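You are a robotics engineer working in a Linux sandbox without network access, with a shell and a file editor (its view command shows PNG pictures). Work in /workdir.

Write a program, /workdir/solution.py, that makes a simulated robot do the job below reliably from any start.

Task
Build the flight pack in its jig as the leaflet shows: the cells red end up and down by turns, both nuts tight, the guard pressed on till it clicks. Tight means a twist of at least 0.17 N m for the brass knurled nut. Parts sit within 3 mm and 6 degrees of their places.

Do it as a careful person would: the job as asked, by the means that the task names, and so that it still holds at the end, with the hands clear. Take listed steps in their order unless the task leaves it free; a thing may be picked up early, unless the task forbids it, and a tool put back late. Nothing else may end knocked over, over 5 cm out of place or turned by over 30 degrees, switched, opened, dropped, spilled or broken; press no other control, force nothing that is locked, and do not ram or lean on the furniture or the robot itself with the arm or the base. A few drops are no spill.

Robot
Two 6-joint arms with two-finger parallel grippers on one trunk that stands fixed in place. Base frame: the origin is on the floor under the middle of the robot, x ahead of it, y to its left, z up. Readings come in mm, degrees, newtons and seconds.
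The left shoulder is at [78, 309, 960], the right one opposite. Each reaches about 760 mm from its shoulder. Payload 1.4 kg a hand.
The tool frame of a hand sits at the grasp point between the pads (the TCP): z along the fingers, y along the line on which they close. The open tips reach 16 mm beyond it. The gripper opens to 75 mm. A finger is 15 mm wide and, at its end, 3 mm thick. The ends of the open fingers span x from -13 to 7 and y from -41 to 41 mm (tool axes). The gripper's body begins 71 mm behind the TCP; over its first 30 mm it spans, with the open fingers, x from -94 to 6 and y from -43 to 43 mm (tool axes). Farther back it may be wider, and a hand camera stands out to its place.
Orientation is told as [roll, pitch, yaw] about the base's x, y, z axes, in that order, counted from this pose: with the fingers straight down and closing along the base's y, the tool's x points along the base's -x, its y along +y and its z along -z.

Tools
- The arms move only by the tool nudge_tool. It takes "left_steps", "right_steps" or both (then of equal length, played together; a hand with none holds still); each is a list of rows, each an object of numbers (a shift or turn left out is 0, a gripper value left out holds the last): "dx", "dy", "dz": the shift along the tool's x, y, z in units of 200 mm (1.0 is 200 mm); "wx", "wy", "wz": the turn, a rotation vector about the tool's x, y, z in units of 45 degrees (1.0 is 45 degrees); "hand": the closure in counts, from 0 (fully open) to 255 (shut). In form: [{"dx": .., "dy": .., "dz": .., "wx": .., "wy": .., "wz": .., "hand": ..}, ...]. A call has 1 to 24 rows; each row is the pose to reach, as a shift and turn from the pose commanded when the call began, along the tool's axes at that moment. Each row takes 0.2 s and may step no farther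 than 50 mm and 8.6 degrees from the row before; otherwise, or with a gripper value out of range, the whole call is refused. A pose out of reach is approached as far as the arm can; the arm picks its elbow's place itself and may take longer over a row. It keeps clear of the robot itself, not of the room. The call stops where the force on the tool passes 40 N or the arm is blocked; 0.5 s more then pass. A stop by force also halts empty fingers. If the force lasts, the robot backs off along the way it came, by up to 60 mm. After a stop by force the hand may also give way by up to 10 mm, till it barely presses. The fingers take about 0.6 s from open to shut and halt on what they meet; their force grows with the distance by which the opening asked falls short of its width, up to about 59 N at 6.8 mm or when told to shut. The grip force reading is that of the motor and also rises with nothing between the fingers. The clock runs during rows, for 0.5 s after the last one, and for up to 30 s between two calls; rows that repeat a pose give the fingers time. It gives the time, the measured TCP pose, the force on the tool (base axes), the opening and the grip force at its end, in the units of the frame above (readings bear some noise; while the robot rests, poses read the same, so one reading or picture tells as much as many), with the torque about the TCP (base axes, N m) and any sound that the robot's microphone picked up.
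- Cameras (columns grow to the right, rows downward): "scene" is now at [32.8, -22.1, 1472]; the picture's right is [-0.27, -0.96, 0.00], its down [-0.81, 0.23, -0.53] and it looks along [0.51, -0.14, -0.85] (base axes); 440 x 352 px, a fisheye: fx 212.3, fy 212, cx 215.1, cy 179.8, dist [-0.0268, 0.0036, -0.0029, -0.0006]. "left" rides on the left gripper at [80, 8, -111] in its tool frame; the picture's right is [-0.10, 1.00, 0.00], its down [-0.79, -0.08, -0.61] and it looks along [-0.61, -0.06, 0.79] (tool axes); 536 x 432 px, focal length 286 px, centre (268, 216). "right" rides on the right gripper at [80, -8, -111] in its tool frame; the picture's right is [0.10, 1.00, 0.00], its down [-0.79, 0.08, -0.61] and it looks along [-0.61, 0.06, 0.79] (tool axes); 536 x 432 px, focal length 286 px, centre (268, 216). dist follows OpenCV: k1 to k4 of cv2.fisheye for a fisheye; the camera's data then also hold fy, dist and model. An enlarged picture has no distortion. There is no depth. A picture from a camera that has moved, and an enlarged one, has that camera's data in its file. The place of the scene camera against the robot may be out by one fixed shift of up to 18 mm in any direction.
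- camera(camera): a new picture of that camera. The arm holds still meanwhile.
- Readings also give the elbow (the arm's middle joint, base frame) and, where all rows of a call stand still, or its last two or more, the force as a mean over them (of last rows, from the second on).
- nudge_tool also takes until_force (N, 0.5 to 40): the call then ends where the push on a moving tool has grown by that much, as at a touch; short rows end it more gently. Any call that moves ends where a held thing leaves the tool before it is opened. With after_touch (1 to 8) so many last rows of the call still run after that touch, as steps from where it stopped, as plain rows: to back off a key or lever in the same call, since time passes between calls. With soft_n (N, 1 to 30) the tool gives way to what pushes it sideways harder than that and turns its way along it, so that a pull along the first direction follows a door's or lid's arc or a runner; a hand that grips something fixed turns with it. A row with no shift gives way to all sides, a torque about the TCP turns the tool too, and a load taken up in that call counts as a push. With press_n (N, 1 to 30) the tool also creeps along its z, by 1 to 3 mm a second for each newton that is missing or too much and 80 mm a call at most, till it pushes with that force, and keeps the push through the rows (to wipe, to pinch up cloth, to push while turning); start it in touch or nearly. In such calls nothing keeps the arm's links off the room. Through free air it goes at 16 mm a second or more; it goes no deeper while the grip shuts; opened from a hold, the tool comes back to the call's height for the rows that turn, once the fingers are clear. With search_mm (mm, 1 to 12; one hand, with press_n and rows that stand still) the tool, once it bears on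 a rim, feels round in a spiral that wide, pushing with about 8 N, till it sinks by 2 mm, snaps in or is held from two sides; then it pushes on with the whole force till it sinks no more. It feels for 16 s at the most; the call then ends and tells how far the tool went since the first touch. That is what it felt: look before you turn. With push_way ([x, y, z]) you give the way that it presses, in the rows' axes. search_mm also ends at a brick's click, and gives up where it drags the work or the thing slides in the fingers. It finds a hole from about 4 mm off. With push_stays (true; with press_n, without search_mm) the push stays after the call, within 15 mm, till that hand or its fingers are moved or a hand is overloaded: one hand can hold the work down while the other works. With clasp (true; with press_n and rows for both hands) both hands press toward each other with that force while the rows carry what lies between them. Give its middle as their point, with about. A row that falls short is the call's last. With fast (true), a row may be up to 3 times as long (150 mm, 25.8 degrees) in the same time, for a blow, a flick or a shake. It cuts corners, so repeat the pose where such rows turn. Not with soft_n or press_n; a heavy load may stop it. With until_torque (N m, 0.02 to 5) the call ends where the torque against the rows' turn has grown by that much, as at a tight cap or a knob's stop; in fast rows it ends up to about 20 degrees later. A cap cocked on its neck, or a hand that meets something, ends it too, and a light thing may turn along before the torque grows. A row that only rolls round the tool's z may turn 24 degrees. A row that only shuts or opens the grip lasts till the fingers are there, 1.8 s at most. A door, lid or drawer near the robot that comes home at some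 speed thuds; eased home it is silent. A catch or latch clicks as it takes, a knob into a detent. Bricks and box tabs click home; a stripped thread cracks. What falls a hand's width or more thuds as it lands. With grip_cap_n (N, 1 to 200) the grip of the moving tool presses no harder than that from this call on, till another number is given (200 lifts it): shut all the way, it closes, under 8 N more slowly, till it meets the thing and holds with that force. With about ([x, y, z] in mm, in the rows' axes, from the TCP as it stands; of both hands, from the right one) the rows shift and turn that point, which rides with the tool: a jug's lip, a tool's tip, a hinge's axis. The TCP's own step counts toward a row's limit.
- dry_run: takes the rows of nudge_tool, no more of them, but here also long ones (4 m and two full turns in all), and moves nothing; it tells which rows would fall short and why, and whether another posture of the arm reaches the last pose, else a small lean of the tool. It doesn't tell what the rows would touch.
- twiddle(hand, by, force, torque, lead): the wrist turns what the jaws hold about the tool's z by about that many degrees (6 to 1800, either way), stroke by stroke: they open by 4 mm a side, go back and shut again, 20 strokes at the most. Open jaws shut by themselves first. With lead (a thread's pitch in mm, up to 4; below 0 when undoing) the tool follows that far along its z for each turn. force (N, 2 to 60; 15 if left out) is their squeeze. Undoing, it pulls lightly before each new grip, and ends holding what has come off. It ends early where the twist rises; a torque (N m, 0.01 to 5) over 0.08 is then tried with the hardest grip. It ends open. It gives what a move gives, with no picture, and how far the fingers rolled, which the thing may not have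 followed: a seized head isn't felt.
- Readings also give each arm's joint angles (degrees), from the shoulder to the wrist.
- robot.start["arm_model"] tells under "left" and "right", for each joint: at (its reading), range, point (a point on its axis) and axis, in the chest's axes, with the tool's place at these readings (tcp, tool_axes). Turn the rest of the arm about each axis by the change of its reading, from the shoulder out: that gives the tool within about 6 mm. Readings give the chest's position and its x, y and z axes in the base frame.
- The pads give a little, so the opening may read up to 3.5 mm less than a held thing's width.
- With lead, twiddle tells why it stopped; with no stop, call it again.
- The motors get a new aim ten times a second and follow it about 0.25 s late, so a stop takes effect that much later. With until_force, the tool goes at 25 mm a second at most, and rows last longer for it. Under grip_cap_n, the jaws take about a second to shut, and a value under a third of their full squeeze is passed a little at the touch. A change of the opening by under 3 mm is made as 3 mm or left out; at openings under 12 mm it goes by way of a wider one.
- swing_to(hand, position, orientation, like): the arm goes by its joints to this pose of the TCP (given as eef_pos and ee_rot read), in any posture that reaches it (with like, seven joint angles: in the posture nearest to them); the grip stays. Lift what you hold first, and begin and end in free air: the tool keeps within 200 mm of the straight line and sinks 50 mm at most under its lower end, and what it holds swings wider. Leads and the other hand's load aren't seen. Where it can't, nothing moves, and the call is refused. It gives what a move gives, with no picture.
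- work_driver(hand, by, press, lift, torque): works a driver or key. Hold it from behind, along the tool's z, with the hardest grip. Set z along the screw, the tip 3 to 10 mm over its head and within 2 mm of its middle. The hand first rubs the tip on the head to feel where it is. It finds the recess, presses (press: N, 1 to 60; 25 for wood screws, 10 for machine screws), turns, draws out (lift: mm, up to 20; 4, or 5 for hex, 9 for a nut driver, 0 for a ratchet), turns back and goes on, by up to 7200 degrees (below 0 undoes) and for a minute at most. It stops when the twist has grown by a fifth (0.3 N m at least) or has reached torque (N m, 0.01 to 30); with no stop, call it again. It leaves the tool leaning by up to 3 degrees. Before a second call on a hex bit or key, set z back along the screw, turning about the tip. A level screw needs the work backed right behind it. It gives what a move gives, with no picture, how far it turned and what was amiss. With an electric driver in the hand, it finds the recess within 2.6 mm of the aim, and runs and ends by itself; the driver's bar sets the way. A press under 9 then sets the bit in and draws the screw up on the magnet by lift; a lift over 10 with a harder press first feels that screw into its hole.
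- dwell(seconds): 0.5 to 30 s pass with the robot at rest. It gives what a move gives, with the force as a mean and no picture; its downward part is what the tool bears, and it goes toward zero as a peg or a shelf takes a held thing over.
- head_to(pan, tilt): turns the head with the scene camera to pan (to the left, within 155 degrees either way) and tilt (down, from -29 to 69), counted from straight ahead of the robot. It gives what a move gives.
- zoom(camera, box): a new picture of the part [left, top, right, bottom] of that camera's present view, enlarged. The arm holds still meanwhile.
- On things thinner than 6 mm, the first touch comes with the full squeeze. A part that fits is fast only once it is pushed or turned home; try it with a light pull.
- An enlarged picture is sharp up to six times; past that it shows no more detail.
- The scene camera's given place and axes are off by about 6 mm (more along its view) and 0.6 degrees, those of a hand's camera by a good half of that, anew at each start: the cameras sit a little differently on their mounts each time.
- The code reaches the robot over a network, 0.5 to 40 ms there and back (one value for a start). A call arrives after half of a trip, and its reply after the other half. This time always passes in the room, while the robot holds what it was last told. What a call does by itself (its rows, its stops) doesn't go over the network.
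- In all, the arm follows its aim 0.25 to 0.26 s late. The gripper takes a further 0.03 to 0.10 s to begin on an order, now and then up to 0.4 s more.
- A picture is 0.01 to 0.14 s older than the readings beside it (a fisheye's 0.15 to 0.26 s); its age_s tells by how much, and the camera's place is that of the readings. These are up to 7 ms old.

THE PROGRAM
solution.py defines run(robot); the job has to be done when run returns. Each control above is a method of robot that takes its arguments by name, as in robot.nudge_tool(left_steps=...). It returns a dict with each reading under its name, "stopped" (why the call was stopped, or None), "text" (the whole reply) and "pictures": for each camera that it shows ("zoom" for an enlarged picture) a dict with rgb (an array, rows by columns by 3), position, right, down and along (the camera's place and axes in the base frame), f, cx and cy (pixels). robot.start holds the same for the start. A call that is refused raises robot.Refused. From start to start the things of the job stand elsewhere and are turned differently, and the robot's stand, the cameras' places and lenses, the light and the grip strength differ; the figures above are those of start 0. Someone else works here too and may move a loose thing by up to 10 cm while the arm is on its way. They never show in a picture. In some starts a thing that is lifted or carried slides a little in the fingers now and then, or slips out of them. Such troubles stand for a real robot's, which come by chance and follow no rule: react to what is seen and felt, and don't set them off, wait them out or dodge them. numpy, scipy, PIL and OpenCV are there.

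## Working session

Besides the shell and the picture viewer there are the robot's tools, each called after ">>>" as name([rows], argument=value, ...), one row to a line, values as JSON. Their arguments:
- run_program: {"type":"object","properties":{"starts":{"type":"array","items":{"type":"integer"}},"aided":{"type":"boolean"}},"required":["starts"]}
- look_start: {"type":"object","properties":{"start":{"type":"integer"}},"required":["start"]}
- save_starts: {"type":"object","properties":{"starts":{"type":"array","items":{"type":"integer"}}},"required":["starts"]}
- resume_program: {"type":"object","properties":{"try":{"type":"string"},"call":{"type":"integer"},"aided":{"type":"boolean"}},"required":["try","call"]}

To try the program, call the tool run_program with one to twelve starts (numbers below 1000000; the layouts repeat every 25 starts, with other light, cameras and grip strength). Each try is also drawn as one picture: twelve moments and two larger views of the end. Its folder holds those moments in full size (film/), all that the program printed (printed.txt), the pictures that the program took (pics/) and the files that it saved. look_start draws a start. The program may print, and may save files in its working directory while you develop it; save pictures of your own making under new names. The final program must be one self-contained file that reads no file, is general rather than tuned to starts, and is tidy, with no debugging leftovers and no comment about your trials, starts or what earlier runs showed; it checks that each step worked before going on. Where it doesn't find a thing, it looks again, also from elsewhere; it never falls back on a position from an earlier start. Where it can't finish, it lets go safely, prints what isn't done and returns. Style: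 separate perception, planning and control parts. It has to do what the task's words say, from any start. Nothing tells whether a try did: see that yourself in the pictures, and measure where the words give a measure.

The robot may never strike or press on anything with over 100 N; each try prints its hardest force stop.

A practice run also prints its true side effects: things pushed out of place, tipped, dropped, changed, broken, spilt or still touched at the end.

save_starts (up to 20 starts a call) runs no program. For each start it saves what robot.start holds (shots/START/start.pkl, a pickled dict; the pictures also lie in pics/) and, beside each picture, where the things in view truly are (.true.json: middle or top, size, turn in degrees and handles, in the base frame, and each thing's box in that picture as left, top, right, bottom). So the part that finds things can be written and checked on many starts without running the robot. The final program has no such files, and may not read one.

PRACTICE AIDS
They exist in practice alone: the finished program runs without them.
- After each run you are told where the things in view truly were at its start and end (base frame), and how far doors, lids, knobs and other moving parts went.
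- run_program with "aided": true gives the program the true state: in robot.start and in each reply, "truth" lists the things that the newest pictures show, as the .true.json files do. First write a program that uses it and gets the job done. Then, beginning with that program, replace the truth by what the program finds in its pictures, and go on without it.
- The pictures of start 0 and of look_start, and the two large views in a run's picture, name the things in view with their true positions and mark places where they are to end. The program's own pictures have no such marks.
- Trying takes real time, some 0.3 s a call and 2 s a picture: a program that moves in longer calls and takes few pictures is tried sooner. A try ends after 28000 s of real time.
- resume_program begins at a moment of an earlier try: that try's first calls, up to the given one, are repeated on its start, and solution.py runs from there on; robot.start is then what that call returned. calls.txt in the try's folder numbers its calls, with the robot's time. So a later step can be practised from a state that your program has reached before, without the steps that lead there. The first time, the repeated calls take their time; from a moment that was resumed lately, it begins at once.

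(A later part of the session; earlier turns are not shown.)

```bash
cd /workdir; cat src/g_track.py src/k_arm.py
```

```text
class Tracker:
    """Follows a hand and the part that it works on in new pictures; the things nearby serve as marks."""

    SEEN = 0.3
    SEATED = spread((0.4, 0.4, 0.25), (0.6, 0.3, 0.3))
    RESTING = spread((0.6, 0.6, 0.05), (0.05, 0.05, 0.2))

    def __init__(self, scene):
        self.scene = scene

    def search(self, views, targets, bodies, frame, freedom, reach=0, least=0.4):
        """Fits one frame from several first guesses, till nearly all edges are found; keeps the best fit."""
        start, best = frame.local, (least, None, frame.local)
        for guess in [np.zeros(6), *np.random.default_rng(2).normal(size=(15, 6)) * freedom]:
            frame.local = start
            fit = Fit(views, targets, bodies, {frame: freedom})
            fit.move(guess)
            (fit.coarse(reach) if reach else fit).refine(16, 10, 6, 3, 2)
            shares, counts = np.array([fit.support(body) for body in targets]).T
            best = max(best, (shares @ counts / max(counts.sum(), 100), fit, frame.local), key=lambda find: find[0])
            if best[0] > 0.8:
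                break
        _, fit, frame.local = best
        if fit is None:
            raise Trouble('a hand camera does not show what it should')
        return fit

    def place_camera(self, arm):
        """Finds how the hand camera sits on its mount, from the open fingers."""
        wide = arm.wide_view()
        tips = apply(arm.tool.world, box_points((-20, 8), (-50, 50), (-15, 18)))
        ends = [body for body in arm.fingers if body.shape.high[2] > -20]
        views = [wide, *arm.close_views(wide, tips)]
        return self.search(views, ends, arm.bodies, arm.camera, spread((2.5, 2.5, 5), 0.3))

    def place_hand(self, arm):
        """Finds a hand's pose from all the things that its camera shows; the arm forgets what contradicts that."""
        things, expected = self.scene.bodies, arm.tool.local
        fit = self.search([arm.wide_view()], things, things + arm.bodies, arm.tool, spread(13, 2.2), 60, 0.55)
        if (np.abs(twist_between(expected, arm.tool.local)) > 4 * arm.tool_spread()).any():
            arm.forget()
        arm.learn(fit.covariance(arm.tool))
        return fit

    def is_seen(self, fit, body, least_count=25, expected=0):
        """Whether a body's edges were found, unless few show; the head's view is left out, as the arm may hide it."""
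        share, count = fit.support(body, [view for view in fit.views if view.camera is not self.scene.camera] or None)
        return share * count > self.SEEN * max(count, expected) or max(count, expected) < least_count

    def observe(self, arm, part, focus, freedom, head=True):
        """Fits the hand, the part and the marks to new pictures of the focus points."""
        middle, before, bodies = focus.mean(0), part.local, self.scene.bodies + arm.bodies
        marks = [body for body in self.scene.bodies
                 if body is not part and np.linalg.norm(body.outline - middle, axis=1).min() < 170]
        free = {body: lying_spread(self.RESTING, body.world) if body.home is None else self.SEATED for body in marks}
        free.update({arm.tool: arm.tool_spread() * 1.5, part: freedom})
        views = [arm.wide_view()] + ([self.scene.view(focus)] if head else [])
        expected = 0.6 * Edges(views[0], [part], bodies).weight.sum()
        fit = Fit(views, [part, *marks], bodies, free).refine(12, 7, 3)
        views += arm.close_views(views[0], focus)
        if not self.is_seen(fit.refine(5, 3, 2), part, expected=expected):
            part.local = before
            Fit(views, [part], bodies, {part: freedom * 6}).coarse(25).refine(16, 10, 6)
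            fit = Fit(views, [part, *marks], bodies, free).refine(7, 5, 3, 2)
            if not self.is_seen(fit, part, expected=expected):
                part.local = before
                raise Trouble(f'the {part.name} is not where it should be')
        arm.learn(fit.covariance(arm.tool))
        self.scene.stale |= not all(self.is_seen(fit, body, 60) for body in marks if body.parent is None)
        return fit

    def in_rack(self, part):
        return part.name == 'cell' and part.lies_on(self.scene.rack)

    def locate(self, arm, part):
        """The first look from above at a loose part, which also tells how it lies and whether on something."""
        before, in_rack = part.outline, self.in_rack(part)
        if not in_rack and part.name in ('cell', 'cover', 'nut', 'guard'):
            wide = arm.wide_view()
            self.scene.review(part, [wide, *arm.close_views(wide, part.outline)], arm.bodies)
        self.observe(arm, part, part.outline, lying_spread(FLAT / 2, part.world) if in_rack else spread(3, 3))
        if not in_rack and not is_propped(part, 4):
            part.local = grounded(part)
        self.check_still(part, before, 16)

    def follow(self, arm, part):
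        """A later look at a loose part."""
        before, flat = part.outline, self.in_rack(part) or not is_propped(part)
        freedom = lying_spread(FLAT / 5, part.world) if flat else spread(1, 1)
        self.observe(arm, part, part.outline, freedom, head=not flat)
        self.check_still(part, before, 7)

    @staticmethod
    def check_still(part, outline, limit):
        if np.linalg.norm(part.outline - outline, axis=1).max() > limit:
            raise Trouble(f'the {part.name} has moved')

    def look_for(self, arm, name):
        """Searches a hand camera's view for the parts of a kind that are missing."""
        chart = Map(self.place_hand(arm).views)
        chart.explain(self.scene.bodies + arm.bodies)
        while self.scene.lacks(name) and self.scene.find(name, chart, hiding=arm.bodies):
            pass

    def misplaced(self):
        """The parts of the pack that the head does not see where they were put."""
        pack = [body for body in self.scene.bodies if body.home is not None]
        view = self.scene.view(np.vstack([body.outline for body in pack]))
        fit = Fit([view], pack, self.scene.bodies, {body: self.SEATED * 3 for body in pack}).refine(8, 5, 3, 2)
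        return [body for body in pack if not self.is_seen(fit, body, 30)
                or (np.abs(twist_between(body.home, body.local)) > spread(3, 6)).any()]
# ======================================================================================
# Control
# ======================================================================================

class Slip(Trouble):
    """The fingers lost their hold."""


class Stall(Trouble):
    """The twist against a turn has grown to the limit that was set."""


def closure(opening):
    return int(np.clip(round(255 * (1 - opening / FULL_OPENING)), 0, 255))


class ArmErrors:
    """Learns from the pictures how the tool's true pose differs from the one that the motors tell.

    It is a Gaussian process over postures: a misplaced base, joint offsets that vary smoothly, and a local rest.
    """

    BASE = spread((12, 12, 4), (0.3, 0.3, 0.7)) ** 2
    JOINT_OFFSET = (np.array([0.6, 0.8, 0.8, 1.8, 1.8, 1.8]) * DEG) ** 2
    JOINT_CHANGE = (np.array([0.15, 0.3, 0.3, 0.5, 0.5, 0.5]) * DEG) ** 2
    LOCAL = spread(0.7, 0.25) ** 2
    PIVOT = np.array([500.0, 0.0, TABLE_Z])

    def __init__(self, kin):
        self.kin, self.samples = kin, []
        self.base_shift = np.zeros(3)

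    def features(self, q):
        lever = skew(self.kin.forward(q)[:3, 3] - self.PIVOT)
        return np.block([[np.eye(3), -lever], [np.zeros((3, 3)), np.eye(3)]]), self.kin.jacobian(q)

    def kernel(self, a, b):
        (qa, na, base_a, joints_a), (qb, nb, base_b, joints_b) = a, b
        apart = ((qa[:, None] - qb) ** 2).sum(-1)
        joints = self.JOINT_OFFSET + self.JOINT_CHANGE * np.exp(-apart / (2 * 0.7 ** 2))[..., None]
        local = np.exp(-np.sqrt(apart) / 0.3 - np.abs(na[:, None] - nb) / 6)
        out = (np.einsum('aik,k,bjk->aibj', base_a, self.BASE, base_b, optimize=True)
               + np.einsum('aik,abk,bjk->aibj', joints_a, joints, joints_b, optimize=True)
               + np.einsum('ab,ij->aibj', local, np.diag(self.LOCAL)))
        return out.reshape(6 * len(qa), -1)

    def add(self, q, error, covariance):
        number = self.samples[-1][1] + 1 if self.samples else 0
        self.samples.append((q, number, *self.features(q), error, covariance))
        if len(self.samples) > 45:
            postures = np.array([sample[0] for sample in self.samples])
            nearest = [np.linalg.norm(postures[k + 1:] - postures[k], axis=1).min() for k in range(len(postures) - 6)]
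            del self.samples[int(np.argmin(nearest))]
        *self.inputs, errors, noises = map(np.array, zip(*self.samples))
        self.precision = np.linalg.inv(self.kernel(self.inputs, self.inputs) + block_diag(*noises))
        self.weights = self.precision @ errors.ravel()
        self.base_shift = (self.BASE * (self.inputs[2].reshape(-1, 6).T @ self.weights))[:3]

    def predict(self, q):
        """The expected error at a posture, and its covariance."""
        number = self.samples[-1][1] + 0.3 if self.samples else 0
        here = [np.array([item]) for item in (q, number, *self.features(q))]
        own = self.kernel(here, here)
        if not self.samples:
            return np.zeros(6), own
        link = self.kernel(here, self.inputs)
        return link @ self.weights, own - link @ self.precision @ link.T


class Arm:
    """One arm with its gripper and camera. It moves by joint angles and allows for the joints' friction."""

    FRICTION = np.array([0.38, 1.4, 0.55, 0.52, 0.55, 0.6]) * DEG
    SCATTER = np.array([0.08, 0.25, 0.15, 0.1, 0.1, 0.2]) * DEG
    STIFFNESS = np.array([80, 80, 80, 10, 10, 10]) * 1000.0
    SHOULDER = np.eye(6)[1]

    def __init__(self, robot, side):
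        self.robot, self.side = robot, side
        self.kin = Kinematics(robot.start, side)
        self.errors = ArmErrors(self.kin)
        self.tool = Frame(np.eye(4))
        self.jaws = {sign: Frame(np.eye(4), self.tool) for sign in (-1, 1)}
        self.fingers = [Body('finger', hull, np.eye(4), self.jaws[sign])
                        for sign in (-1, 1) for hull in FINGER_HULLS[sign]]
        self.bodies = self.fingers + [Body('palm', hull, np.eye(4), self.tool) for hull in PALM_HULLS]
        self.held, self.parked, self.shut, self.adrift, self.clicks = None, False, False, False, 0
        self.lags = np.array([-self.FRICTION, self.FRICTION])
        self.take_readings(robot.start)
        self.command = self.read
        self.camera = Frame(inverse(self.read) @ camera_pose(robot.start['pictures'][side]), self.tool)
        sign = 1 if side == 'left' else -1
        self.park_posture = self.kin.exact(pose((170, 458 * sign, 985), rot(UP * sign * 52 * DEG) @ FINGERS_DOWN))

    def reading(self, name):
        return self.reply[f'{self.side}_{name}']

    def take_readings(self, reply):
        self.reply = reply
        axes = Rotation.from_euler('xyz', self.reading('ee_rot'), degrees=True).as_matrix() @ FINGERS_DOWN
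        angles = np.array(self.reading('joint angles'))[MOVING_JOINTS] * DEG
        self.q = self.kin.fused(angles, pose(self.reading('eef_pos'), axes))
        self.read = self.kin.forward(self.q)
        self.opening = self.reading('width')
        self.clicks += bool(re.search('heard.*(snap|click)', reply['text']))
        self.tool.local = displaced(self.read, self.error_at(self.q))
        for sign, jaw in self.jaws.items():
            jaw.local = pose((0, sign * self.opening / 2, 0))

    def error_at(self, q):
        return self.errors.predict(q)[0]

    def true_tool(self, q):
        return displaced(self.kin.forward(q), self.error_at(q))

    def posture_for(self, tool):
        """The joint readings at which the tool truly has that pose."""
        q = self.q if np.abs(self.kin.solve(tool)[0] - self.q).max() < 0.2 else self.kin.solve(tool)[0]
        for _ in range(3):
            q = self.kin.exact(displaced(tool, -self.error_at(q)))
        return q

    def nudge(self, rows, **options):
        self.parked = False
        self.shut = rows[-1]['hand'] == closure(0) if 'hand' in rows[-1] else self.shut
        self.take_readings(self.robot.nudge_tool(**{f'{self.side}_steps': rows}, **options))
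        stop = self.reply['stopped'] or ('the arm fell short' if 'out of reach' in self.reply['text'] else None)
        if stop:
            self.command, self.adrift = self.read, True
            raise Slip(stop) if 'left the tool' in stop else Stall(stop) if 'torque' in stop else Trouble(stop)

    def send(self, postures, opening=None, **options):
        """Commands these joint angles, one row each."""
        aims = [self.kin.forward(q) for q in postures]
        poses = []
        for before, after in zip([self.command] + aims, aims):
            twist = twist_between(before, after)
            count = int(max(np.linalg.norm(twist[:3]) / 48, np.linalg.norm(twist[3:]) / (8.2 * DEG))) + 1
            poses += [blend(before, after, (k + 1) / count) for k in range(count)]
        for first in range(0, len(poses), 24):
            rows = []
            for aim in poses[first:first + 24]:
                values = twist_between(self.command, aim) / np.repeat([200, 45 * DEG], 3)
                rows.append(dict(zip(('dx', 'dy', 'dz', 'wx', 'wy', 'wz'), map(float, values))))
                if opening is not None:
                    rows[-1]['hand'] = closure(opening)
            self.nudge(rows, **options)
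            self.command = aim

    def anchor(self):
        """Makes the present pose the commanded one where a stop has left that unsure."""
        if self.adrift:
            self.command, self.adrift = self.read, False
            angles = Rotation.from_matrix(self.read[:3, :3] @ FINGERS_DOWN).as_euler('xyz', degrees=True)
            with suppress(self.robot.Refused):
                self.take_readings(self.robot.swing_to(hand=self.side, position=self.read[:3, 3].tolist(),
                                                       orientation=angles.tolist(), like=self.reading('joint angles')))

    def wait(self, seconds):
        self.take_readings(self.robot.dwell(seconds=seconds))

    def lead(self, way):
        """How far commands must lie from the readings for joints that move down (-1), rest (0) or move up (1)."""
        return self.lags.mean(0) + way * (self.lags[1] - self.lags[0]) / 2

    def finish(self, commands, goal, way, opening=None):
        """Sends commands that end at a goal and then rest there, and learns what each joint trails.

        The robot ignores very small steps, so the last rows waver within the friction of the shoulder.
        """
        before, aim, rest = self.q, goal + self.lead(way), goal + self.lead(0)
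        waver = self.SHOULDER * 0.5 * DEG
        ramp = [aim - way * waver * 2, aim - way * waver] if way[1] else [aim + waver, aim - waver]
        self.send([*commands, *ramp, aim, *[aim] * int(2 * abs(way[1])), rest + waver, rest], opening)
        gain = np.where(np.abs(self.q - before) < 0.07 * DEG, 0.8, 0.5)
        change = np.clip((goal - self.q) * gain, -0.3 * self.FRICTION, 0.3 * self.FRICTION)
        self.lags += change * [way < 0, way > 0]
        self.lags = np.clip(self.lags, np.outer([-1.9, 0.3], self.FRICTION), np.outer([-0.3, 1.9], self.FRICTION))

    def follow(self, postures, opening=None, rest=True, **options):
        """Goes along the postures, leading each joint by what it trails in its direction of travel."""
        commands, way = [], np.zeros(6)
        path = np.array([self.q, *postures])
        for k, q in enumerate(postures):
            ahead = path[min(k + 2, len(postures))] - path[k]
            way = np.where(np.abs(ahead) > 0.1 * DEG, np.sign(ahead), way)
            commands.append(q + self.lead(way))
        if rest:
            self.finish(commands, postures[-1], way, opening)
        else:
            self.send(commands + commands[-1:], opening, **options)

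    def relax(self):
        self.send([self.q + self.lead(0) + self.SHOULDER * waver * DEG for waver in (0.5, 0)])

    def trim(self, change):
        """Turns some joints by a little and leaves the others at rest."""
        self.finish([], self.q + change, np.sign(change))

    def push(self, point, force, rows=5):
        """Commands the joints so far past their places that they push a point straight down with that force."""
        lever = point - self.tool.world[:3, 3]
        wrench = np.r_[-UP, np.cross(lever, -UP)] * force
        goal = self.q + (self.kin.jacobian(self.q).T @ wrench) / self.STIFFNESS
        start = self.kin.exact(self.command)
        self.send([start + (goal - start) * min(1, (k + 1) / rows) for k in range(rows + 2)])

    def best_trim(self, miss, slopes):
        """The change of few joints that is likely to leave the least of a miss; each one that moves adds scatter."""
        options = []
        for moving in map(np.array, box_points(*[(False, True)] * 6)[1:]):
            j = slopes[:, moving]
            step = -np.linalg.solve(j.T @ j + np.eye(moving.sum()) / (3 * DEG) ** 2, j.T @ miss)
            change = np.zeros(6)
            change[moving] = step
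            left = ((miss + j @ step) ** 2).sum() + ((j * self.SCATTER[moving]) ** 2).sum()
            options.append((left + (step ** 2).sum() / (3 * DEG) ** 2, change))
        return min(options, key=lambda option: option[0])[1]

    def slopes(self, measure):
        """A measure of the tool's true pose, and how it changes with each joint."""
        tool = self.tool.world
        value = measure(tool)
        moves = self.kin.jacobian(self.q).T * 1e-4
        return value, np.array([(measure(displaced(tool, move)) - value) / 1e-4 for move in moves]).T

    def travel(self, route, opening=None):
        """Goes through the postures of a route with a soft start and end."""
        self.anchor()
        corners = np.array([self.q, *route])
        marks = row_marks(corners)
        count = int(marks[-1]) + 4
        speed = np.minimum(1, np.minimum(np.arange(1, count + 1), np.arange(count, 0, -1)) / 4)
        along = np.cumsum(speed) / speed.sum() * marks[-1]
        self.follow(list(np.array([np.interp(along, marks, column) for column in corners.T]).T), opening)
        if np.abs(self.q - route[-1]).max() > 4 * DEG:
            self.adrift = True
            raise Trouble(f'the {self.side} arm did not get where it was sent')

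    def line(self, tool, step=6.0):
        """Postures along the straight way to a true tool pose."""
        goal = self.kin.forward(self.posture_for(tool))
        twist = twist_between(self.read, goal)
        count = int(max(np.linalg.norm(twist[:3]) / step, np.linalg.norm(twist[3:]) / (step * 0.5 * DEG))) + 1
        return [self.kin.exact(blend(self.read, goal, (k + 1) / count)) for k in range(count)]

    def rise(self, height):
        self.follow(self.line(shifted(self.tool.world, UP * height)))

    def grip(self, opening, force=200):
        self.nudge([{'hand': closure(opening)}], grip_cap_n=force)

    def press(self, force):
        """Lets the robot creep straight down till it pushes with that force."""
        self.nudge([{'dz': 0.0}] * 15, press_n=force, push_way=[float(v) for v in -self.tool.world[2, :3]])
        self.command, self.adrift = self.read, True

    def wide_view(self):
        return View(self.robot.camera(camera=self.side)['pictures'][self.side], self.camera)

    def close_views(self, wide, points):
        """An enlarged picture of these points, or none where it would add little to the wide one."""
        box = zoom_box(wide.project(points), wide.size, wide.size[0] / 4)
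        if box[2] - box[0] > 0.7 * wide.size[0]:
            return []
        return [View(self.robot.zoom(camera=self.side, box=box)['pictures']['zoom'], self.camera)]

    def tool_spread(self):
        """How well the tool's pose is known, along its own axes."""
        axes = block_diag(*[self.read[:3, :3]] * 2)
        return np.sqrt(np.diag(axes.T @ self.errors.predict(self.q)[1] @ axes))

    def forget(self):
        self.errors = ArmErrors(self.kin)

    def learn(self, covariance):
        """Takes the tool frame's present pose as measured."""
        axes = block_diag(*[self.tool.local[:3, :3]] * 2)
        noise = axes @ covariance @ axes.T + np.diag(spread(0.15, 0.06) ** 2)
        self.errors.add(self.q, displacement(self.read, self.tool.local), noise)
```

>>> run_program(starts=[40,41,43,33], aided=true)

```text
start 40: the program ran to its end; ended at 1889 s after 1368 calls; force stops 0; side effects: none; picture: runs/044_start40/film.png
truly, at the start (base frame, mm): cell shell middle [436.0, -235.0, 786.0], turned -95.0 degrees; lithium cell middle [513.0, 270.0, 776.0], turned -90.0 degrees; lithium cell middle [513.0, 322.0, 776.0], turned -90.0 degrees; lithium cell middle [569.0, 218.0, 776.0], turned -90.0 degrees; lithium cell middle [569.0, 322.0, 776.0], turned -90.0 degrees; lithium cell middle [513.0, 218.0, 776.0], turned -90.0 degrees; lithium cell middle [569.0, 270.0, 776.0], turned -90.0 degrees; orange spacer frame middle [502.0, -188.0, 745.0], turned -91.0 degrees; green contact board middle [510.0, -317.0, 758.0], turned 46.0 degrees; blue pack cover middle [678.0, -195.0, 745.0], turned -39.0 degrees; brass knurled nut middle [432.0, 31.0, 746.0], turned -71.0 degrees; brass knurled nut middle [414.0, 256.0, 746.0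], turned -157.0 degrees; red connector guard middle [437.0, 338.0, 747.0], turned 14.0 degrees
truly, at the end (base frame, mm): cell shell middle [560.0, 36.0, 792.0], turned -90.0 degrees; lithium cell middle [561.0, 47.0, 782.0], turned -100.0 degrees; lithium cell middle [561.0, 69.0, 782.0], turned -90.0 degrees; lithium cell middle [561.0, 4.0, 782.0], turned -91.0 degrees; lithium cell middle [561.0, -18.0, 782.0], turned -104.0 degrees; lithium cell middle [560.0, 90.0, 782.0], turned -90.0 degrees; lithium cell middle [561.0, 26.0, 782.0], turned -100.0 degrees; orange spacer frame middle [560.0, 36.0, 806.0], turned -90.0 degrees; green contact board middle [561.0, 36.0, 825.0], turned -90.0 degrees; blue pack cover middle [561.0, 36.0, 822.0], turned -90.0 degrees; brass knurled nut middle [560.0, 111.0, 833.0], turned -71.0 degrees; brass knurled nut middle [560.0, -39.0, 833.0], turned 158.0 degrees; red connector guard middle [561.0, 10.0, 835.0], turned 90.0 degrees
nut: the nut is not where it should be
nut: the nut is not where it should be
The flight pack is built.
calls 1368 t 1888.4 real 3276

start 41: the program ran to its end; ended at 1417 s after 1006 calls; force stops 0; side effects: none; picture: runs/044_start41/film.png
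truly, at the start (base frame, mm): cell shell middle [377.0, 170.0, 786.0], turned -60.0 degrees; lithium cell middle [442.0, 341.0, 776.0], turned -90.0 degrees; lithium cell middle [442.0, 393.0, 776.0], turned -90.0 degrees; lithium cell middle [498.0, 289.0, 776.0], turned -90.0 degrees; lithium cell middle [498.0, 393.0, 776.0], turned -90.0 degrees; lithium cell middle [442.0, 289.0, 776.0], turned -90.0 degrees; lithium cell middle [498.0, 341.0, 776.0], turned -90.0 degrees; orange spacer frame middle [378.0, -103.0, 745.0], turned 134.0 degrees; green contact board middle [433.0, -47.0, 755.0], turned -175.0 degrees; blue pack cover middle [597.0, -164.0, 745.0], turned -33.0 degrees; brass knurled nut middle [383.0, 279.0, 746.0], turned -89.0 degrees; brass knurled nut middle [341.0, 372.0, 746.0], turned -67.0 degrees; red connector guard middle [375.0, 336.0, 747.0], turned -14.0 degrees
truly, at the end (base frame, mm): cell shell middle [490.0, 106.0, 792.0], turned -90.0 degrees; lithium cell middle [490.0, 160.0, 782.0], turned -140.0 degrees; lithium cell middle [490.0, 96.0, 782.0], turned -120.0 degrees; lithium cell middle [490.0, 117.0, 782.0], turned 60.0 degrees; lithium cell middle [490.0, 138.0, 782.0], turned -166.0 degrees; lithium cell middle [490.0, 74.0, 782.0], turned 46.0 degrees; lithium cell middle [490.0, 52.0, 782.0], turned -143.0 degrees; orange spacer frame middle [490.0, 106.0, 806.0], turned 89.0 degrees; green contact board middle [491.0, 106.0, 825.0], turned -90.0 degrees; blue pack cover middle [491.0, 106.0, 822.0], turned -90.0 degrees; brass knurled nut middle [490.0, 31.0, 833.0], turned -106.0 degrees; brass knurled nut middle [491.0, 181.0, 833.0], turned -63.0 degrees; red connector guard middle [490.0, 80.0, 835.0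], turned -91.0 degrees
The flight pack is built.
calls 1006 t 1416.4 real 2465

start 43: the program ran to its end; ended at 1987 s after 1601 calls; force stops 0; side effects: none; picture: runs/044_start43/film.png
truly, at the start (base frame, mm): cell shell middle [424.0, -251.0, 786.0], turned -96.0 degrees; lithium cell middle [513.0, 200.0, 776.0], turned -90.0 degrees; lithium cell middle [513.0, 252.0, 776.0], turned -90.0 degrees; lithium cell middle [569.0, 148.0, 776.0], turned -90.0 degrees; lithium cell middle [569.0, 252.0, 776.0], turned -90.0 degrees; lithium cell middle [513.0, 148.0, 776.0], turned -90.0 degrees; lithium cell middle [569.0, 200.0, 776.0], turned -90.0 degrees; orange spacer frame middle [490.0, -280.0, 745.0], turned -94.0 degrees; green contact board middle [650.0, -291.0, 760.0], turned -98.0 degrees; blue pack cover middle [622.0, -257.0, 745.0], turned -68.0 degrees; brass knurled nut middle [406.0, 74.0, 746.0], turned -126.0 degrees; brass knurled nut middle [451.0, 190.0, 746.0], turned -106.0 degrees; red connector guard middle [453.0, 295.0, 747.0], turned -116.0 degrees
truly, at the end (base frame, mm): cell shell middle [444.0, -23.0, 786.0], turned -111.0 degrees; lithium cell middle [558.0, -90.0, 779.0], turned -32.0 degrees; lithium cell middle [456.0, 6.0, 776.0], turned 101.0 degrees; lithium cell middle [467.0, -46.0, 772.0], turned -80.0 degrees; lithium cell middle [475.0, -22.0, 772.0], turned -121.0 degrees; lithium cell middle [464.0, 27.0, 776.0], turned -100.0 degrees; lithium cell middle [558.0, -46.0, 779.0], turned 179.0 degrees; orange spacer frame middle [558.0, -36.0, 758.0], turned -90.0 degrees; green contact board middle [650.0, -291.0, 760.0], turned -98.0 degrees; blue pack cover middle [622.0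, -257.0, 745.0], turned -68.0 degrees; brass knurled nut middle [406.0, 74.0, 746.0], turned -126.0 degrees; brass knurled nut middle [451.0, 190.0, 746.0], turned -106.0 degrees; flight pack leaflet middle [796.0, -20.0, 885.0], turned -89.0 degrees
cell: the cell is caught above its seat
cell: the cell is caught above its seat
cell: the cell is caught above its seat
cell: the cell is caught above its seat
cell: the cell lies another way round than it seemed
cell: the cell is not where it should be
cell: the cell is not where it should be
cell: the cell is not where it should be
spacer: the spacer is not where it should be
aborted

start 33: the program ran to its end; ended at 1490 s after 1057 calls; force stops 0; side effects: none; picture: runs/044_start33/film.png
truly, at the start (base frame, mm): cell shell middle [414.0, -160.0, 786.0], turned -80.0 degrees; lithium cell middle [478.0, 377.0, 776.0], turned -90.0 degrees; lithium cell middle [477.0, 429.0, 776.0], turned -90.0 degrees; lithium cell middle [534.0, 325.0, 776.0], turned -90.0 degrees; lithium cell middle [533.0, 429.0, 776.0], turned -90.0 degrees; lithium cell middle [478.0, 325.0, 776.0], turned -90.0 degrees; lithium cell middle [534.0, 377.0, 776.0], turned -90.0 degrees; orange spacer frame middle [457.0, -18.0, 745.0], turned -90.0 degrees; green contact board middle [419.0, 66.0, 758.0], turned 147.0 degrees; blue pack cover middle [633.0, -166.0, 745.0], turned 23.0 degrees; brass knurled nut middle [442.0, 181.0, 746.0], turned 58.0 degrees; brass knurled nut middle [429.0, 250.0, 746.0], turned -98.0 degrees
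truly, at the end (base frame, mm): cell shell middle [525.0, 142.0, 792.0], turned -90.0 degrees; lithium cell middle [526.0, 153.0, 782.0], turned 70.0 degrees; lithium cell middle [526.0, 88.0, 782.0], turned -140.0 degrees; lithium cell middle [526.0, 110.0, 782.0], turned 170.0 degrees; lithium cell middle [525.0, 174.0, 782.0], turned 160.0 degrees; lithium cell middle [525.0, 196.0, 782.0], turned -150.0 degrees; lithium cell middle [526.0, 131.0, 782.0], turned 179.0 degrees; orange spacer frame middle [525.0, 142.0, 806.0], turned -90.0 degrees; green contact board middle [526.0, 142.0, 825.0], turned -90.0 degrees; blue pack cover middle [526.0, 142.0, 822.0], turned -90.0 degrees; brass knurled nut middle [525.0, 217.0, 833.0], turned -168.0 degrees; brass knurled nut middle [525.0, 67.0, 833.0], turned -120.0 degrees; red connector guard middle [526.0, 116.0, 835.0], turned -91.0 degrees
The flight pack is built.
calls 1057 t 1489.3 real 2588
```

```bash
cd /workdir; grep -v '^observe' runs/044_start43/trace.txt | cut -c1-260 | head -150
```

```text
take_stock [9-16 t17] 16 ['shell[443, -255, 787] y-95 t0', 'board[673, -295, 759] y-100 t6', 'spacer[510, -284, 745] y86 t0', 'cover[644, -260, 745] y-68 t0', 'nut[424, 73, 747] y0 t0', 'nut[469, 189, 747] y0 t0', 'guard[470, 295, 747] y63 t0'] TRUTH [('shell'
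place_camera [18-20 t44] 0.92/189 [1.9 -1.4 2.6 0.2 0.3 0.4]
place_hand [20-21 t44] 0.96/836 [11.7 1.5 -0.4 0.2 0.7 2.0]
place_camera [25-27 t60] 0.84/180 [-1.7 -6.1 2.9 0.1 -0.0 -0.1]
place_hand [27-28 t60] 0.95/978 [14.3 -5.6 -0.4 -0.1 1.8 1.0]
== fill shell 0 ck 28
next_move [28-28 t60] shell[438, -252, 787] y-95 t0 -> r 4.0 (l-29 y-95 rm36 op18) (l-29 y-89 rm9 op18) x60 real 92
locate [31-34 t74] shell[438, -252, 787] y-95 t0 T[424, -251, 786] y-96 t0
grasp [28-41 t85] shell w 26.5 miss [-0.0 -0.7 0.3 -0.2 0.4 0.3]
bring [43-47 t97]  [2.7 -0.3 12.2 -0.0 -0.6 -0.1] F [0.1 0.2 -0.4]
align [47-87 t120] [3.0 1.5 0.0 0.3 -0.1 0.0] h 5.1
swing [87-88 t122]  [1.0 -0.9 6.8 0.4 0.1 0.1] F [-3.3 0.7 1.3]
rock [91-92 t126]
engage [47-95 t126]  [0.5 -0.2 4.4 0.5 0.2 0.2] F [-2.9 0.5 0.2]
lower [95-96 t128] True [-2.0 -1.5 -0.4 -0.2 0.1 0.1] F [-3.7 -0.7 0.9]
slide_home [95-100 t129] True [0.4 0.5 -0.4 0.0 0.1 -0.1] F [-5.3 0.1 2.9]
== fill cell 1 ck 106
next_move [106-106 t134] cell[526, 148, 777] y90 t0 -> r 4.2 (l39 y50 rm5 op18) (l39 y60 rm14 op18) x0 real 228
locate [108-111 t147] cell[526, 148, 777] y90 t0 T[513, 148, 776] y-90 t0
grasp [106-118 t154] cell w 17.0 miss [-2.1 0.6 -1.3 -0.0 -0.3 -0.0]
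lower [126-129 t170] True [0.2 -0.8 38.6 -0.2 -0.1 -0.2] F [1.6 0.3 0.2]
bring [121-130 t173]  [1.4 -1.8 26.1 -0.5 -0.2 -0.2] F [1.0 0.7 -0.3]
align [130-145 t179] [0.1 -0.2 0.0 -0.0 -0.1 -0.0] h 9.0
swing [145-146 t183]  [0.7 -1.8 11.1 -0.7 -0.3 -0.1] F [-2.7 -0.6 -0.3]
engage [130-149 t183]  [0.6 -0.7 12.1 -0.6 -0.2 -0.4] F [-2.7 -0.6 -0.3]
lower [149-150 t185] True [-1.7 1.2 0.2 -0.1 0.2 -0.2] F [-0.1 0.5 3.6]
slide_home [149-154 t186] True [-0.3 0.4 0.5 -0.2 0.3 0.0] F [3.2 1.8 -1.0]
== fill cell 2 ck 160
next_move [160-160 t191] cell[526, 201, 777] y90 t0 -> l 3.5 (l34 y60 rm24 op18) (l34 y-29 rm12 op12) x0 real 323
locate [164-167 t208] cell[526, 200, 777] y90 t0 T[513, 200, 776] y-90 t0
grasp [160-177 t220] cell w 17.0 miss [0.3 -0.3 0.4 0.2 -0.2 -0.0]
lower [185-188 t235] True [-2.0 -3.2 33.5 -0.8 0.6 0.0] F [-0.2 0.8 0.8]
bring [180-189 t237]  [-2.2 -1.9 25.5 -0.4 0.3 0.1] F [-0.8 0.5 0.6]
align [189-208 t246] [0.2 0.5 0.0 -0.3 0.2 0.0] h 10.9
swing [208-209 t250]  [-0.7 -1.6 13.0 -1.1 0.8 0.0] F [-3.0 1.6 1.0]
engage [189-212 t250]  [-0.4 -0.8 13.9 -1.1 0.6 0.3] F [-3.0 1.6 1.0]
lower [212-213 t252] True [0.7 0.5 2.1 0.0 0.0 0.0] F [3.4 -2.8 0.1]
slide_home [212-217 t253] True [0.0 0.0 0.9 0.4 -0.1 -0.1] F [-0.5 0.2 5.2]
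== fill cell 3 ck 223
next_move [223-223 t258] cell[582, 148, 777] y90 t0 -> l 4.4 (l39 y-39 rm30 op18) (l39 y-29 rm10 op12) x0 real 427
locate [224-227 t265] cell[582, 148, 777] y90 t0 T[569, 148, 776] y-90 t0
grasp [223-236 t276] cell w 17.0 miss [-0.2 1.1 -0.2 -0.3 0.2 -0.0]
lower [249-253 t300] True [0.1 -0.3 36.4 0.0 0.0 0.1] F [-0.8 0.1 0.1]
bring [239-254 t303]  [-0.7 -0.9 26.6 -0.1 0.2 0.1] F [-2.2 2.4 -1.1]
align [254-281 t318] [0.0 0.7 0.0 -0.2 -0.2 0.0] h 5.5
swing [281-282 t321]  [-0.8 -1.7 10.2 -1.0 0.1 0.8] F [-3.9 3.1 -1.3]
engage [254-285 t321]  [-0.7 -1.0 11.2 -0.9 -0.1 1.0] F [-3.9 3.1 -1.3]
lower [285-287 t324] False [0.4 0.2 4.7 -0.1 -0.0 0.1] F [1.0 -0.9 0.7]
rock [287-288 t327]
lower [288-288 t327] True [-0.3 0.9 1.8 0.4 0.4 -1.1] F [-1.1 1.4 1.1]
slide_home [285-292 t328] True [-0.3 -0.2 1.0 0.2 0.1 -0.2] F [-2.7 2.3 2.5]
== fill cell 4 ck 298
next_move [298-298 t334] cell[526, 252, 777] y90 t179 -> l 9.1 (l-39 y-119 rm20 op18) (l-39 y90 rm6 op18) x0 real 554
locate [300-303 t348] cell[525, 252, 777] y90 t179 T[513, 252, 776] y-90 t180
grasp [298-311 t356] cell w 17.0 miss [0.4 1.1 -0.5 -0.3 0.1 -0.3]
lower [321-324 t379] True [-0.9 0.8 35.4 -0.0 0.4 0.1] F [0.4 -0.1 0.1]
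bring [314-325 t381]  [-0.6 -0.1 25.3 -0.1 0.3 0.1] F [-0.2 -0.1 -0.1]
align [325-365 t405] [-0.5 5.9 0.0 0.1 0.0 0.0] h 5.8
swing [365-366 t407]  [-0.3 2.9 18.6 0.1 0.1 0.1] F [-1.8 1.2 1.9]
rock [369-370 t411]
align [374-414 t438] [-2.4 2.0 0.0 0.2 0.0 -0.0] h 5.4
swing [414-415 t440]  [-1.5 -0.4 16.4 0.1 -0.0 -0.8] F [-2.2 1.0 0.6]
engage [325-418 t440]  [-0.6 -0.4 17.3 0.2 -0.2 -0.8] F [-2.2 1.0 0.6]
lower [418-419 t442] False [3.2 -0.9 14.8 -0.3 -0.8 -0.3] F [1.3 0.8 4.3]
rock [419-420 t445]
lower [420-421 t446] False [2.3 -0.1 14.7 -0.1 -1.2 -0.2] F [-2.1 -0.2 5.3]
rock [421-422 t450]
lower [422-423 t451] False [3.8 -1.0 14.8 -0.1 -1.7 -0.5] F [-3.1 1.5 4.2]
rock [423-424 t454]
lower [424-425 t455] False [2.9 -0.4 14.7 -0.2 -1.7 -0.3] F [-2.5 1.4 4.4]
rock [425-426 t458]
lower [426-427 t459] False [4.1 -1.0 15.0 -0.1 -1.6 -0.5] F [-3.0 2.2 3.6]
rock [427-428 t462]
slide_home [418-428 t462] False [3.9 -0.9 15.0 -0.2 -1.3 -0.3] F [-1.7 0.8 3.5]
back_off [434-438 t480]
back_off [438-438 t480]
take_stock [441-450 t480] 16 ['board[665, -291, 759] y-99 t6', 'spacer[504, -280, 745] y86 t0', 'cover[637, -257, 745] y-68 t0', 'cell[575, -4, 782] y-89 t179', 'nut[419, 74, 747] y0 t0', 'nut[463, 190, 747] y0 t0', 'guard[465, 295, 747] y64 t0'] TRUTH [('shel
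look_round [450-450 t480]
== fill cell 4 ck 450
== fill cell 5 ck 450
next_move [450-450 t480] cell[581, 252, 777] y90 t179 VIA [446.0 -34.0] l 9.6 (l20 y-9 rm18 op18) (l19 y-7 rm19 op18) x0 real 895
locate [452-455 t504] cell[581, 252, 777] y90 t179 T[569, 252, 776] y-90 t180
grasp [450-462 t511] cell w 17.2 miss [-0.0 0.7 -0.2 -0.0 -0.2 -0.2]
swing [475-476 t529]  [-3.4 1.7 -0.4 0.4 0.8 -0.2] F [-1.6 1.1 2.4]
review 481 cell[443, -33, 773] y92 t179 ['0.45 t179', '0.11 t0'] T[431, -33, 773] y-88 t179
locate [479-484 t534] cell[443, -33, 773] y92 t179 T[431, -33, 773] y-88 t179
put_down [465-484 t534]
== fill cell 5 ck 484
next_move [484-484 t534] cell[443, -33, 773] y92 t179 -> r 6.7 (l-29 y-57 rm17 op18) (l-30 y-89 rm5 op18) x0 real 962
review 490 cell[443, -33, 773] y92 t179 ['0.43 t179', '0.02 t0'] T[431, -33, 773] y-88 t179
locate [488-493 t552] cell[444, -33, 773] y92 t179 T[431, -33, 773] y-88 t179
grasp [484-505 t565] cell w 17.0 miss [0.8 -0.1 0.7 -0.0 0.7 0.1]
lower [516-519 t586] True [-0.9 0.9 37.4 0.0 -0.2 -0.1] F [0.0 0.3 -0.3]
bring [508-520 t588]  [0.7 -2.3 23.8 -0.3 -0.2 -0.1] F [-2.7 -0.2 -0.5]
align [520-531 t594] [0.2 0.1 0.0 0.1 -0.0 -0.0] h 6.0
swing [531-532 t596]  [-0.6 -1.4 16.5 -0.0 -0.1 -0.0] F [-0.8 -0.5 0.7]
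engage [520-535 t596]  [0.3 -0.6 17.3 0.1 -0.2 -0.2] F [-0.8 -0.5 0.7]
lower [535-537 t600] False [-1.4 0.7 11.1 0.3 0.3 0.2] F [-1.0 -0.9 4.3]
rock [537-538 t603]
lower [538-539 t604] False [-1.7 0.4 11.1 0.2 0.8 0.2] F [-2.3 -1.3 4.3]
rock [539-540 t607]
lower [540-541 t609] False [-1.6 0.6 11.2 0.3 0.9 0.3] F [-4.3 -2.0 4.9]
rock [541-542 t612]
lower [542-543 t613] False [-2.6 0.4 11.1 0.2 1.0 0.2] F [0.5 -0.7 5.0]
rock [543-544 t616]
lower [544-545 t618] False [-3.0 0.1 11.1 0.2 1.1 0.3] F [-3.1 -1.5 4.7]
rock [545-546 t621]
slide_home [535-546 t621] False [-3.3 0.1 11.1 0.1 1.3 0.2] F [-4.0 -1.5 5.0]
back_off [552-552 t626]
back_off [552-556 t639]
take_stock [559-571 t639] 16 ['board[665, -291, 759] y-99 t6', 'spacer[504, -280, 745] y86 t0', 'cover[637, -257, 745] y-68 t0', 'cell[583, -46, 773] y0 t179', 'nut[463, 190, 747] y0 t0', 'nut[419, 74, 747] y0 t0', 'guard[465, 295, 747] y63 t0'] TRUTH [('shell
look_round [571-571 t639]
== fill cell 5 ck 571
next_move [571-571 t639] cell[582, 200, 777] y90 t179 VIA [442.0 -16.0] l 10.4 (l-14 y100 rm12 op18) (l-14 y-147 rm19 op18) x0 real 1174
locate [573-576 t664] cell[582, 200, 777] y90 t179 T[569, 200, 776] y-90 t180
grasp [571-587 t677] cell w 17.0 miss [1.4 -0.1 -0.9 0.3 0.3 -0.1]
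swing [605-606 t710]  [-2.0 3.7 -0.6 0.7 0.6 0.2] F [-2.4 1.8 2.5]
review 611 cell[440, -13, 773] y-157 t179 ['0.38 t179', '0.06 t0'] T[426, -13, 772] y22 t180
locate [609-614 t715] cell[439, -13, 773] y-157 t179 T[426, -13, 772] y22 t180
put_down [590-614 t715]
== fill cell 5 ck 614
next_move [614-614 t715] cell[439, -13, 773] y-157 t179 VIA [414.0 23.0] l 51.0 (l0 y62 rm18 op18) (l0 y-82 rm19 op18) x0 real 1285
review 618 cell[439, -13, 773] y-157 t179 ['0.24 t179', '0.07 t0'] T[426, -13, 772] y22 t180
locate [616-621 t732] cell[439, -13, 773] y-157 t179 T[426, -13, 772] y22 t180
grasp [614-631 t742] cell w 17.0 miss [0.3 -0.0 0.2 -0.2 0.3 -0.0]
swing [644-645 t760]  [-2.2 3.1 -1.1 0.7 0.6 0.1] F [-1.3 0.2 3.8]
review 650 cell[412, 26, 773] y57 t179 ['0.25 t179', '0.05 t0'] T[399, 26, 772] y-122 t180
locate [648-653 t765] cell[412, 26, 773] y57 t179 T[399, 26, 772] y-122 t180
put_down [634-653 t765]
== fill cell 5 ck 653
next_move [653-653 t765] cell[412, 26, 773] y57 t179 -> r 6.7 (l-29 y147 rm23 op18) (l-29 y-89 rm5 op18) x0 real 1360
review 659 cell[412, 26, 773] y57 t179 ['0.12 t179', '0.00 t0'] T[399, 26, 772] y-122 t180
locate [657-662 t788] cell[412, 26, 773] y57 t179 T[399, 26, 772] y-122 t180
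grasp [653-669 t796] cell w 17.0 miss [-0.9 0.8 0.2 -0.0 -0.0 -0.1]
lower [682-684 t824] False [-4.9 -1.1 62.6 -0.2 2.2 0.2] F [1.6 -1.7 7.9]
lower [684-685 t826] False [-5.7 -1.0 62.7 -0.1 2.4 0.2] F [0.3 -1.1 6.4]
bring [672-685] RAISED Trouble('the cell is caught above its seat')
## PRINT cell: the cell is caught above its seat
back_off [685-685 t826]
swing [701-702 t854]  [-1.8 -0.5 -0.4 -0.2 0.7 0.0] F [-0.1 -1.2 2.0]
review 707 cell[497, -55, 773] y42 t179 ['0.17 t179', '-'] T[483, -55, 772] y-137 t180
locate [705-710 t859] cell[497, -55, 773] y42 t179 T[483, -55, 772] y-137 t180
put_down [690-710 t859]
back_off [685-712 t869]
take_stock [715-728 t869] 16 ['board[665, -291, 759] y-99 t6', 'spacer[504, -280, 745] y86 t0', 'cover[637, -257, 745] y-68 t0', 'cell[497, -55, 773] y0 t179', 'cell[583, -46, 773] y0 t179', 'nut[463, 190, 747] y0 t0', 'nut[419, 74, 747] y0 t0', 'guard[465, 29
look_round [728-728 t869]
== fill cell 5 ck 728
next_move [728-728 t869] cell[497, -55, 773] y0 t179 -> r 7.5 (l-29 y-80 rm21 op18) (l-30 y-89 rm5 op18) x0 real 1567
review 732 cell[497, -55, 773] y0 t179 ['0.45 t179', '0.03 t0'] T[483, -55, 772] y-137 t180
locate [730-735 t894] cell[497, -55, 773] y0 t180 T[483, -55, 772] y-137 t180
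```

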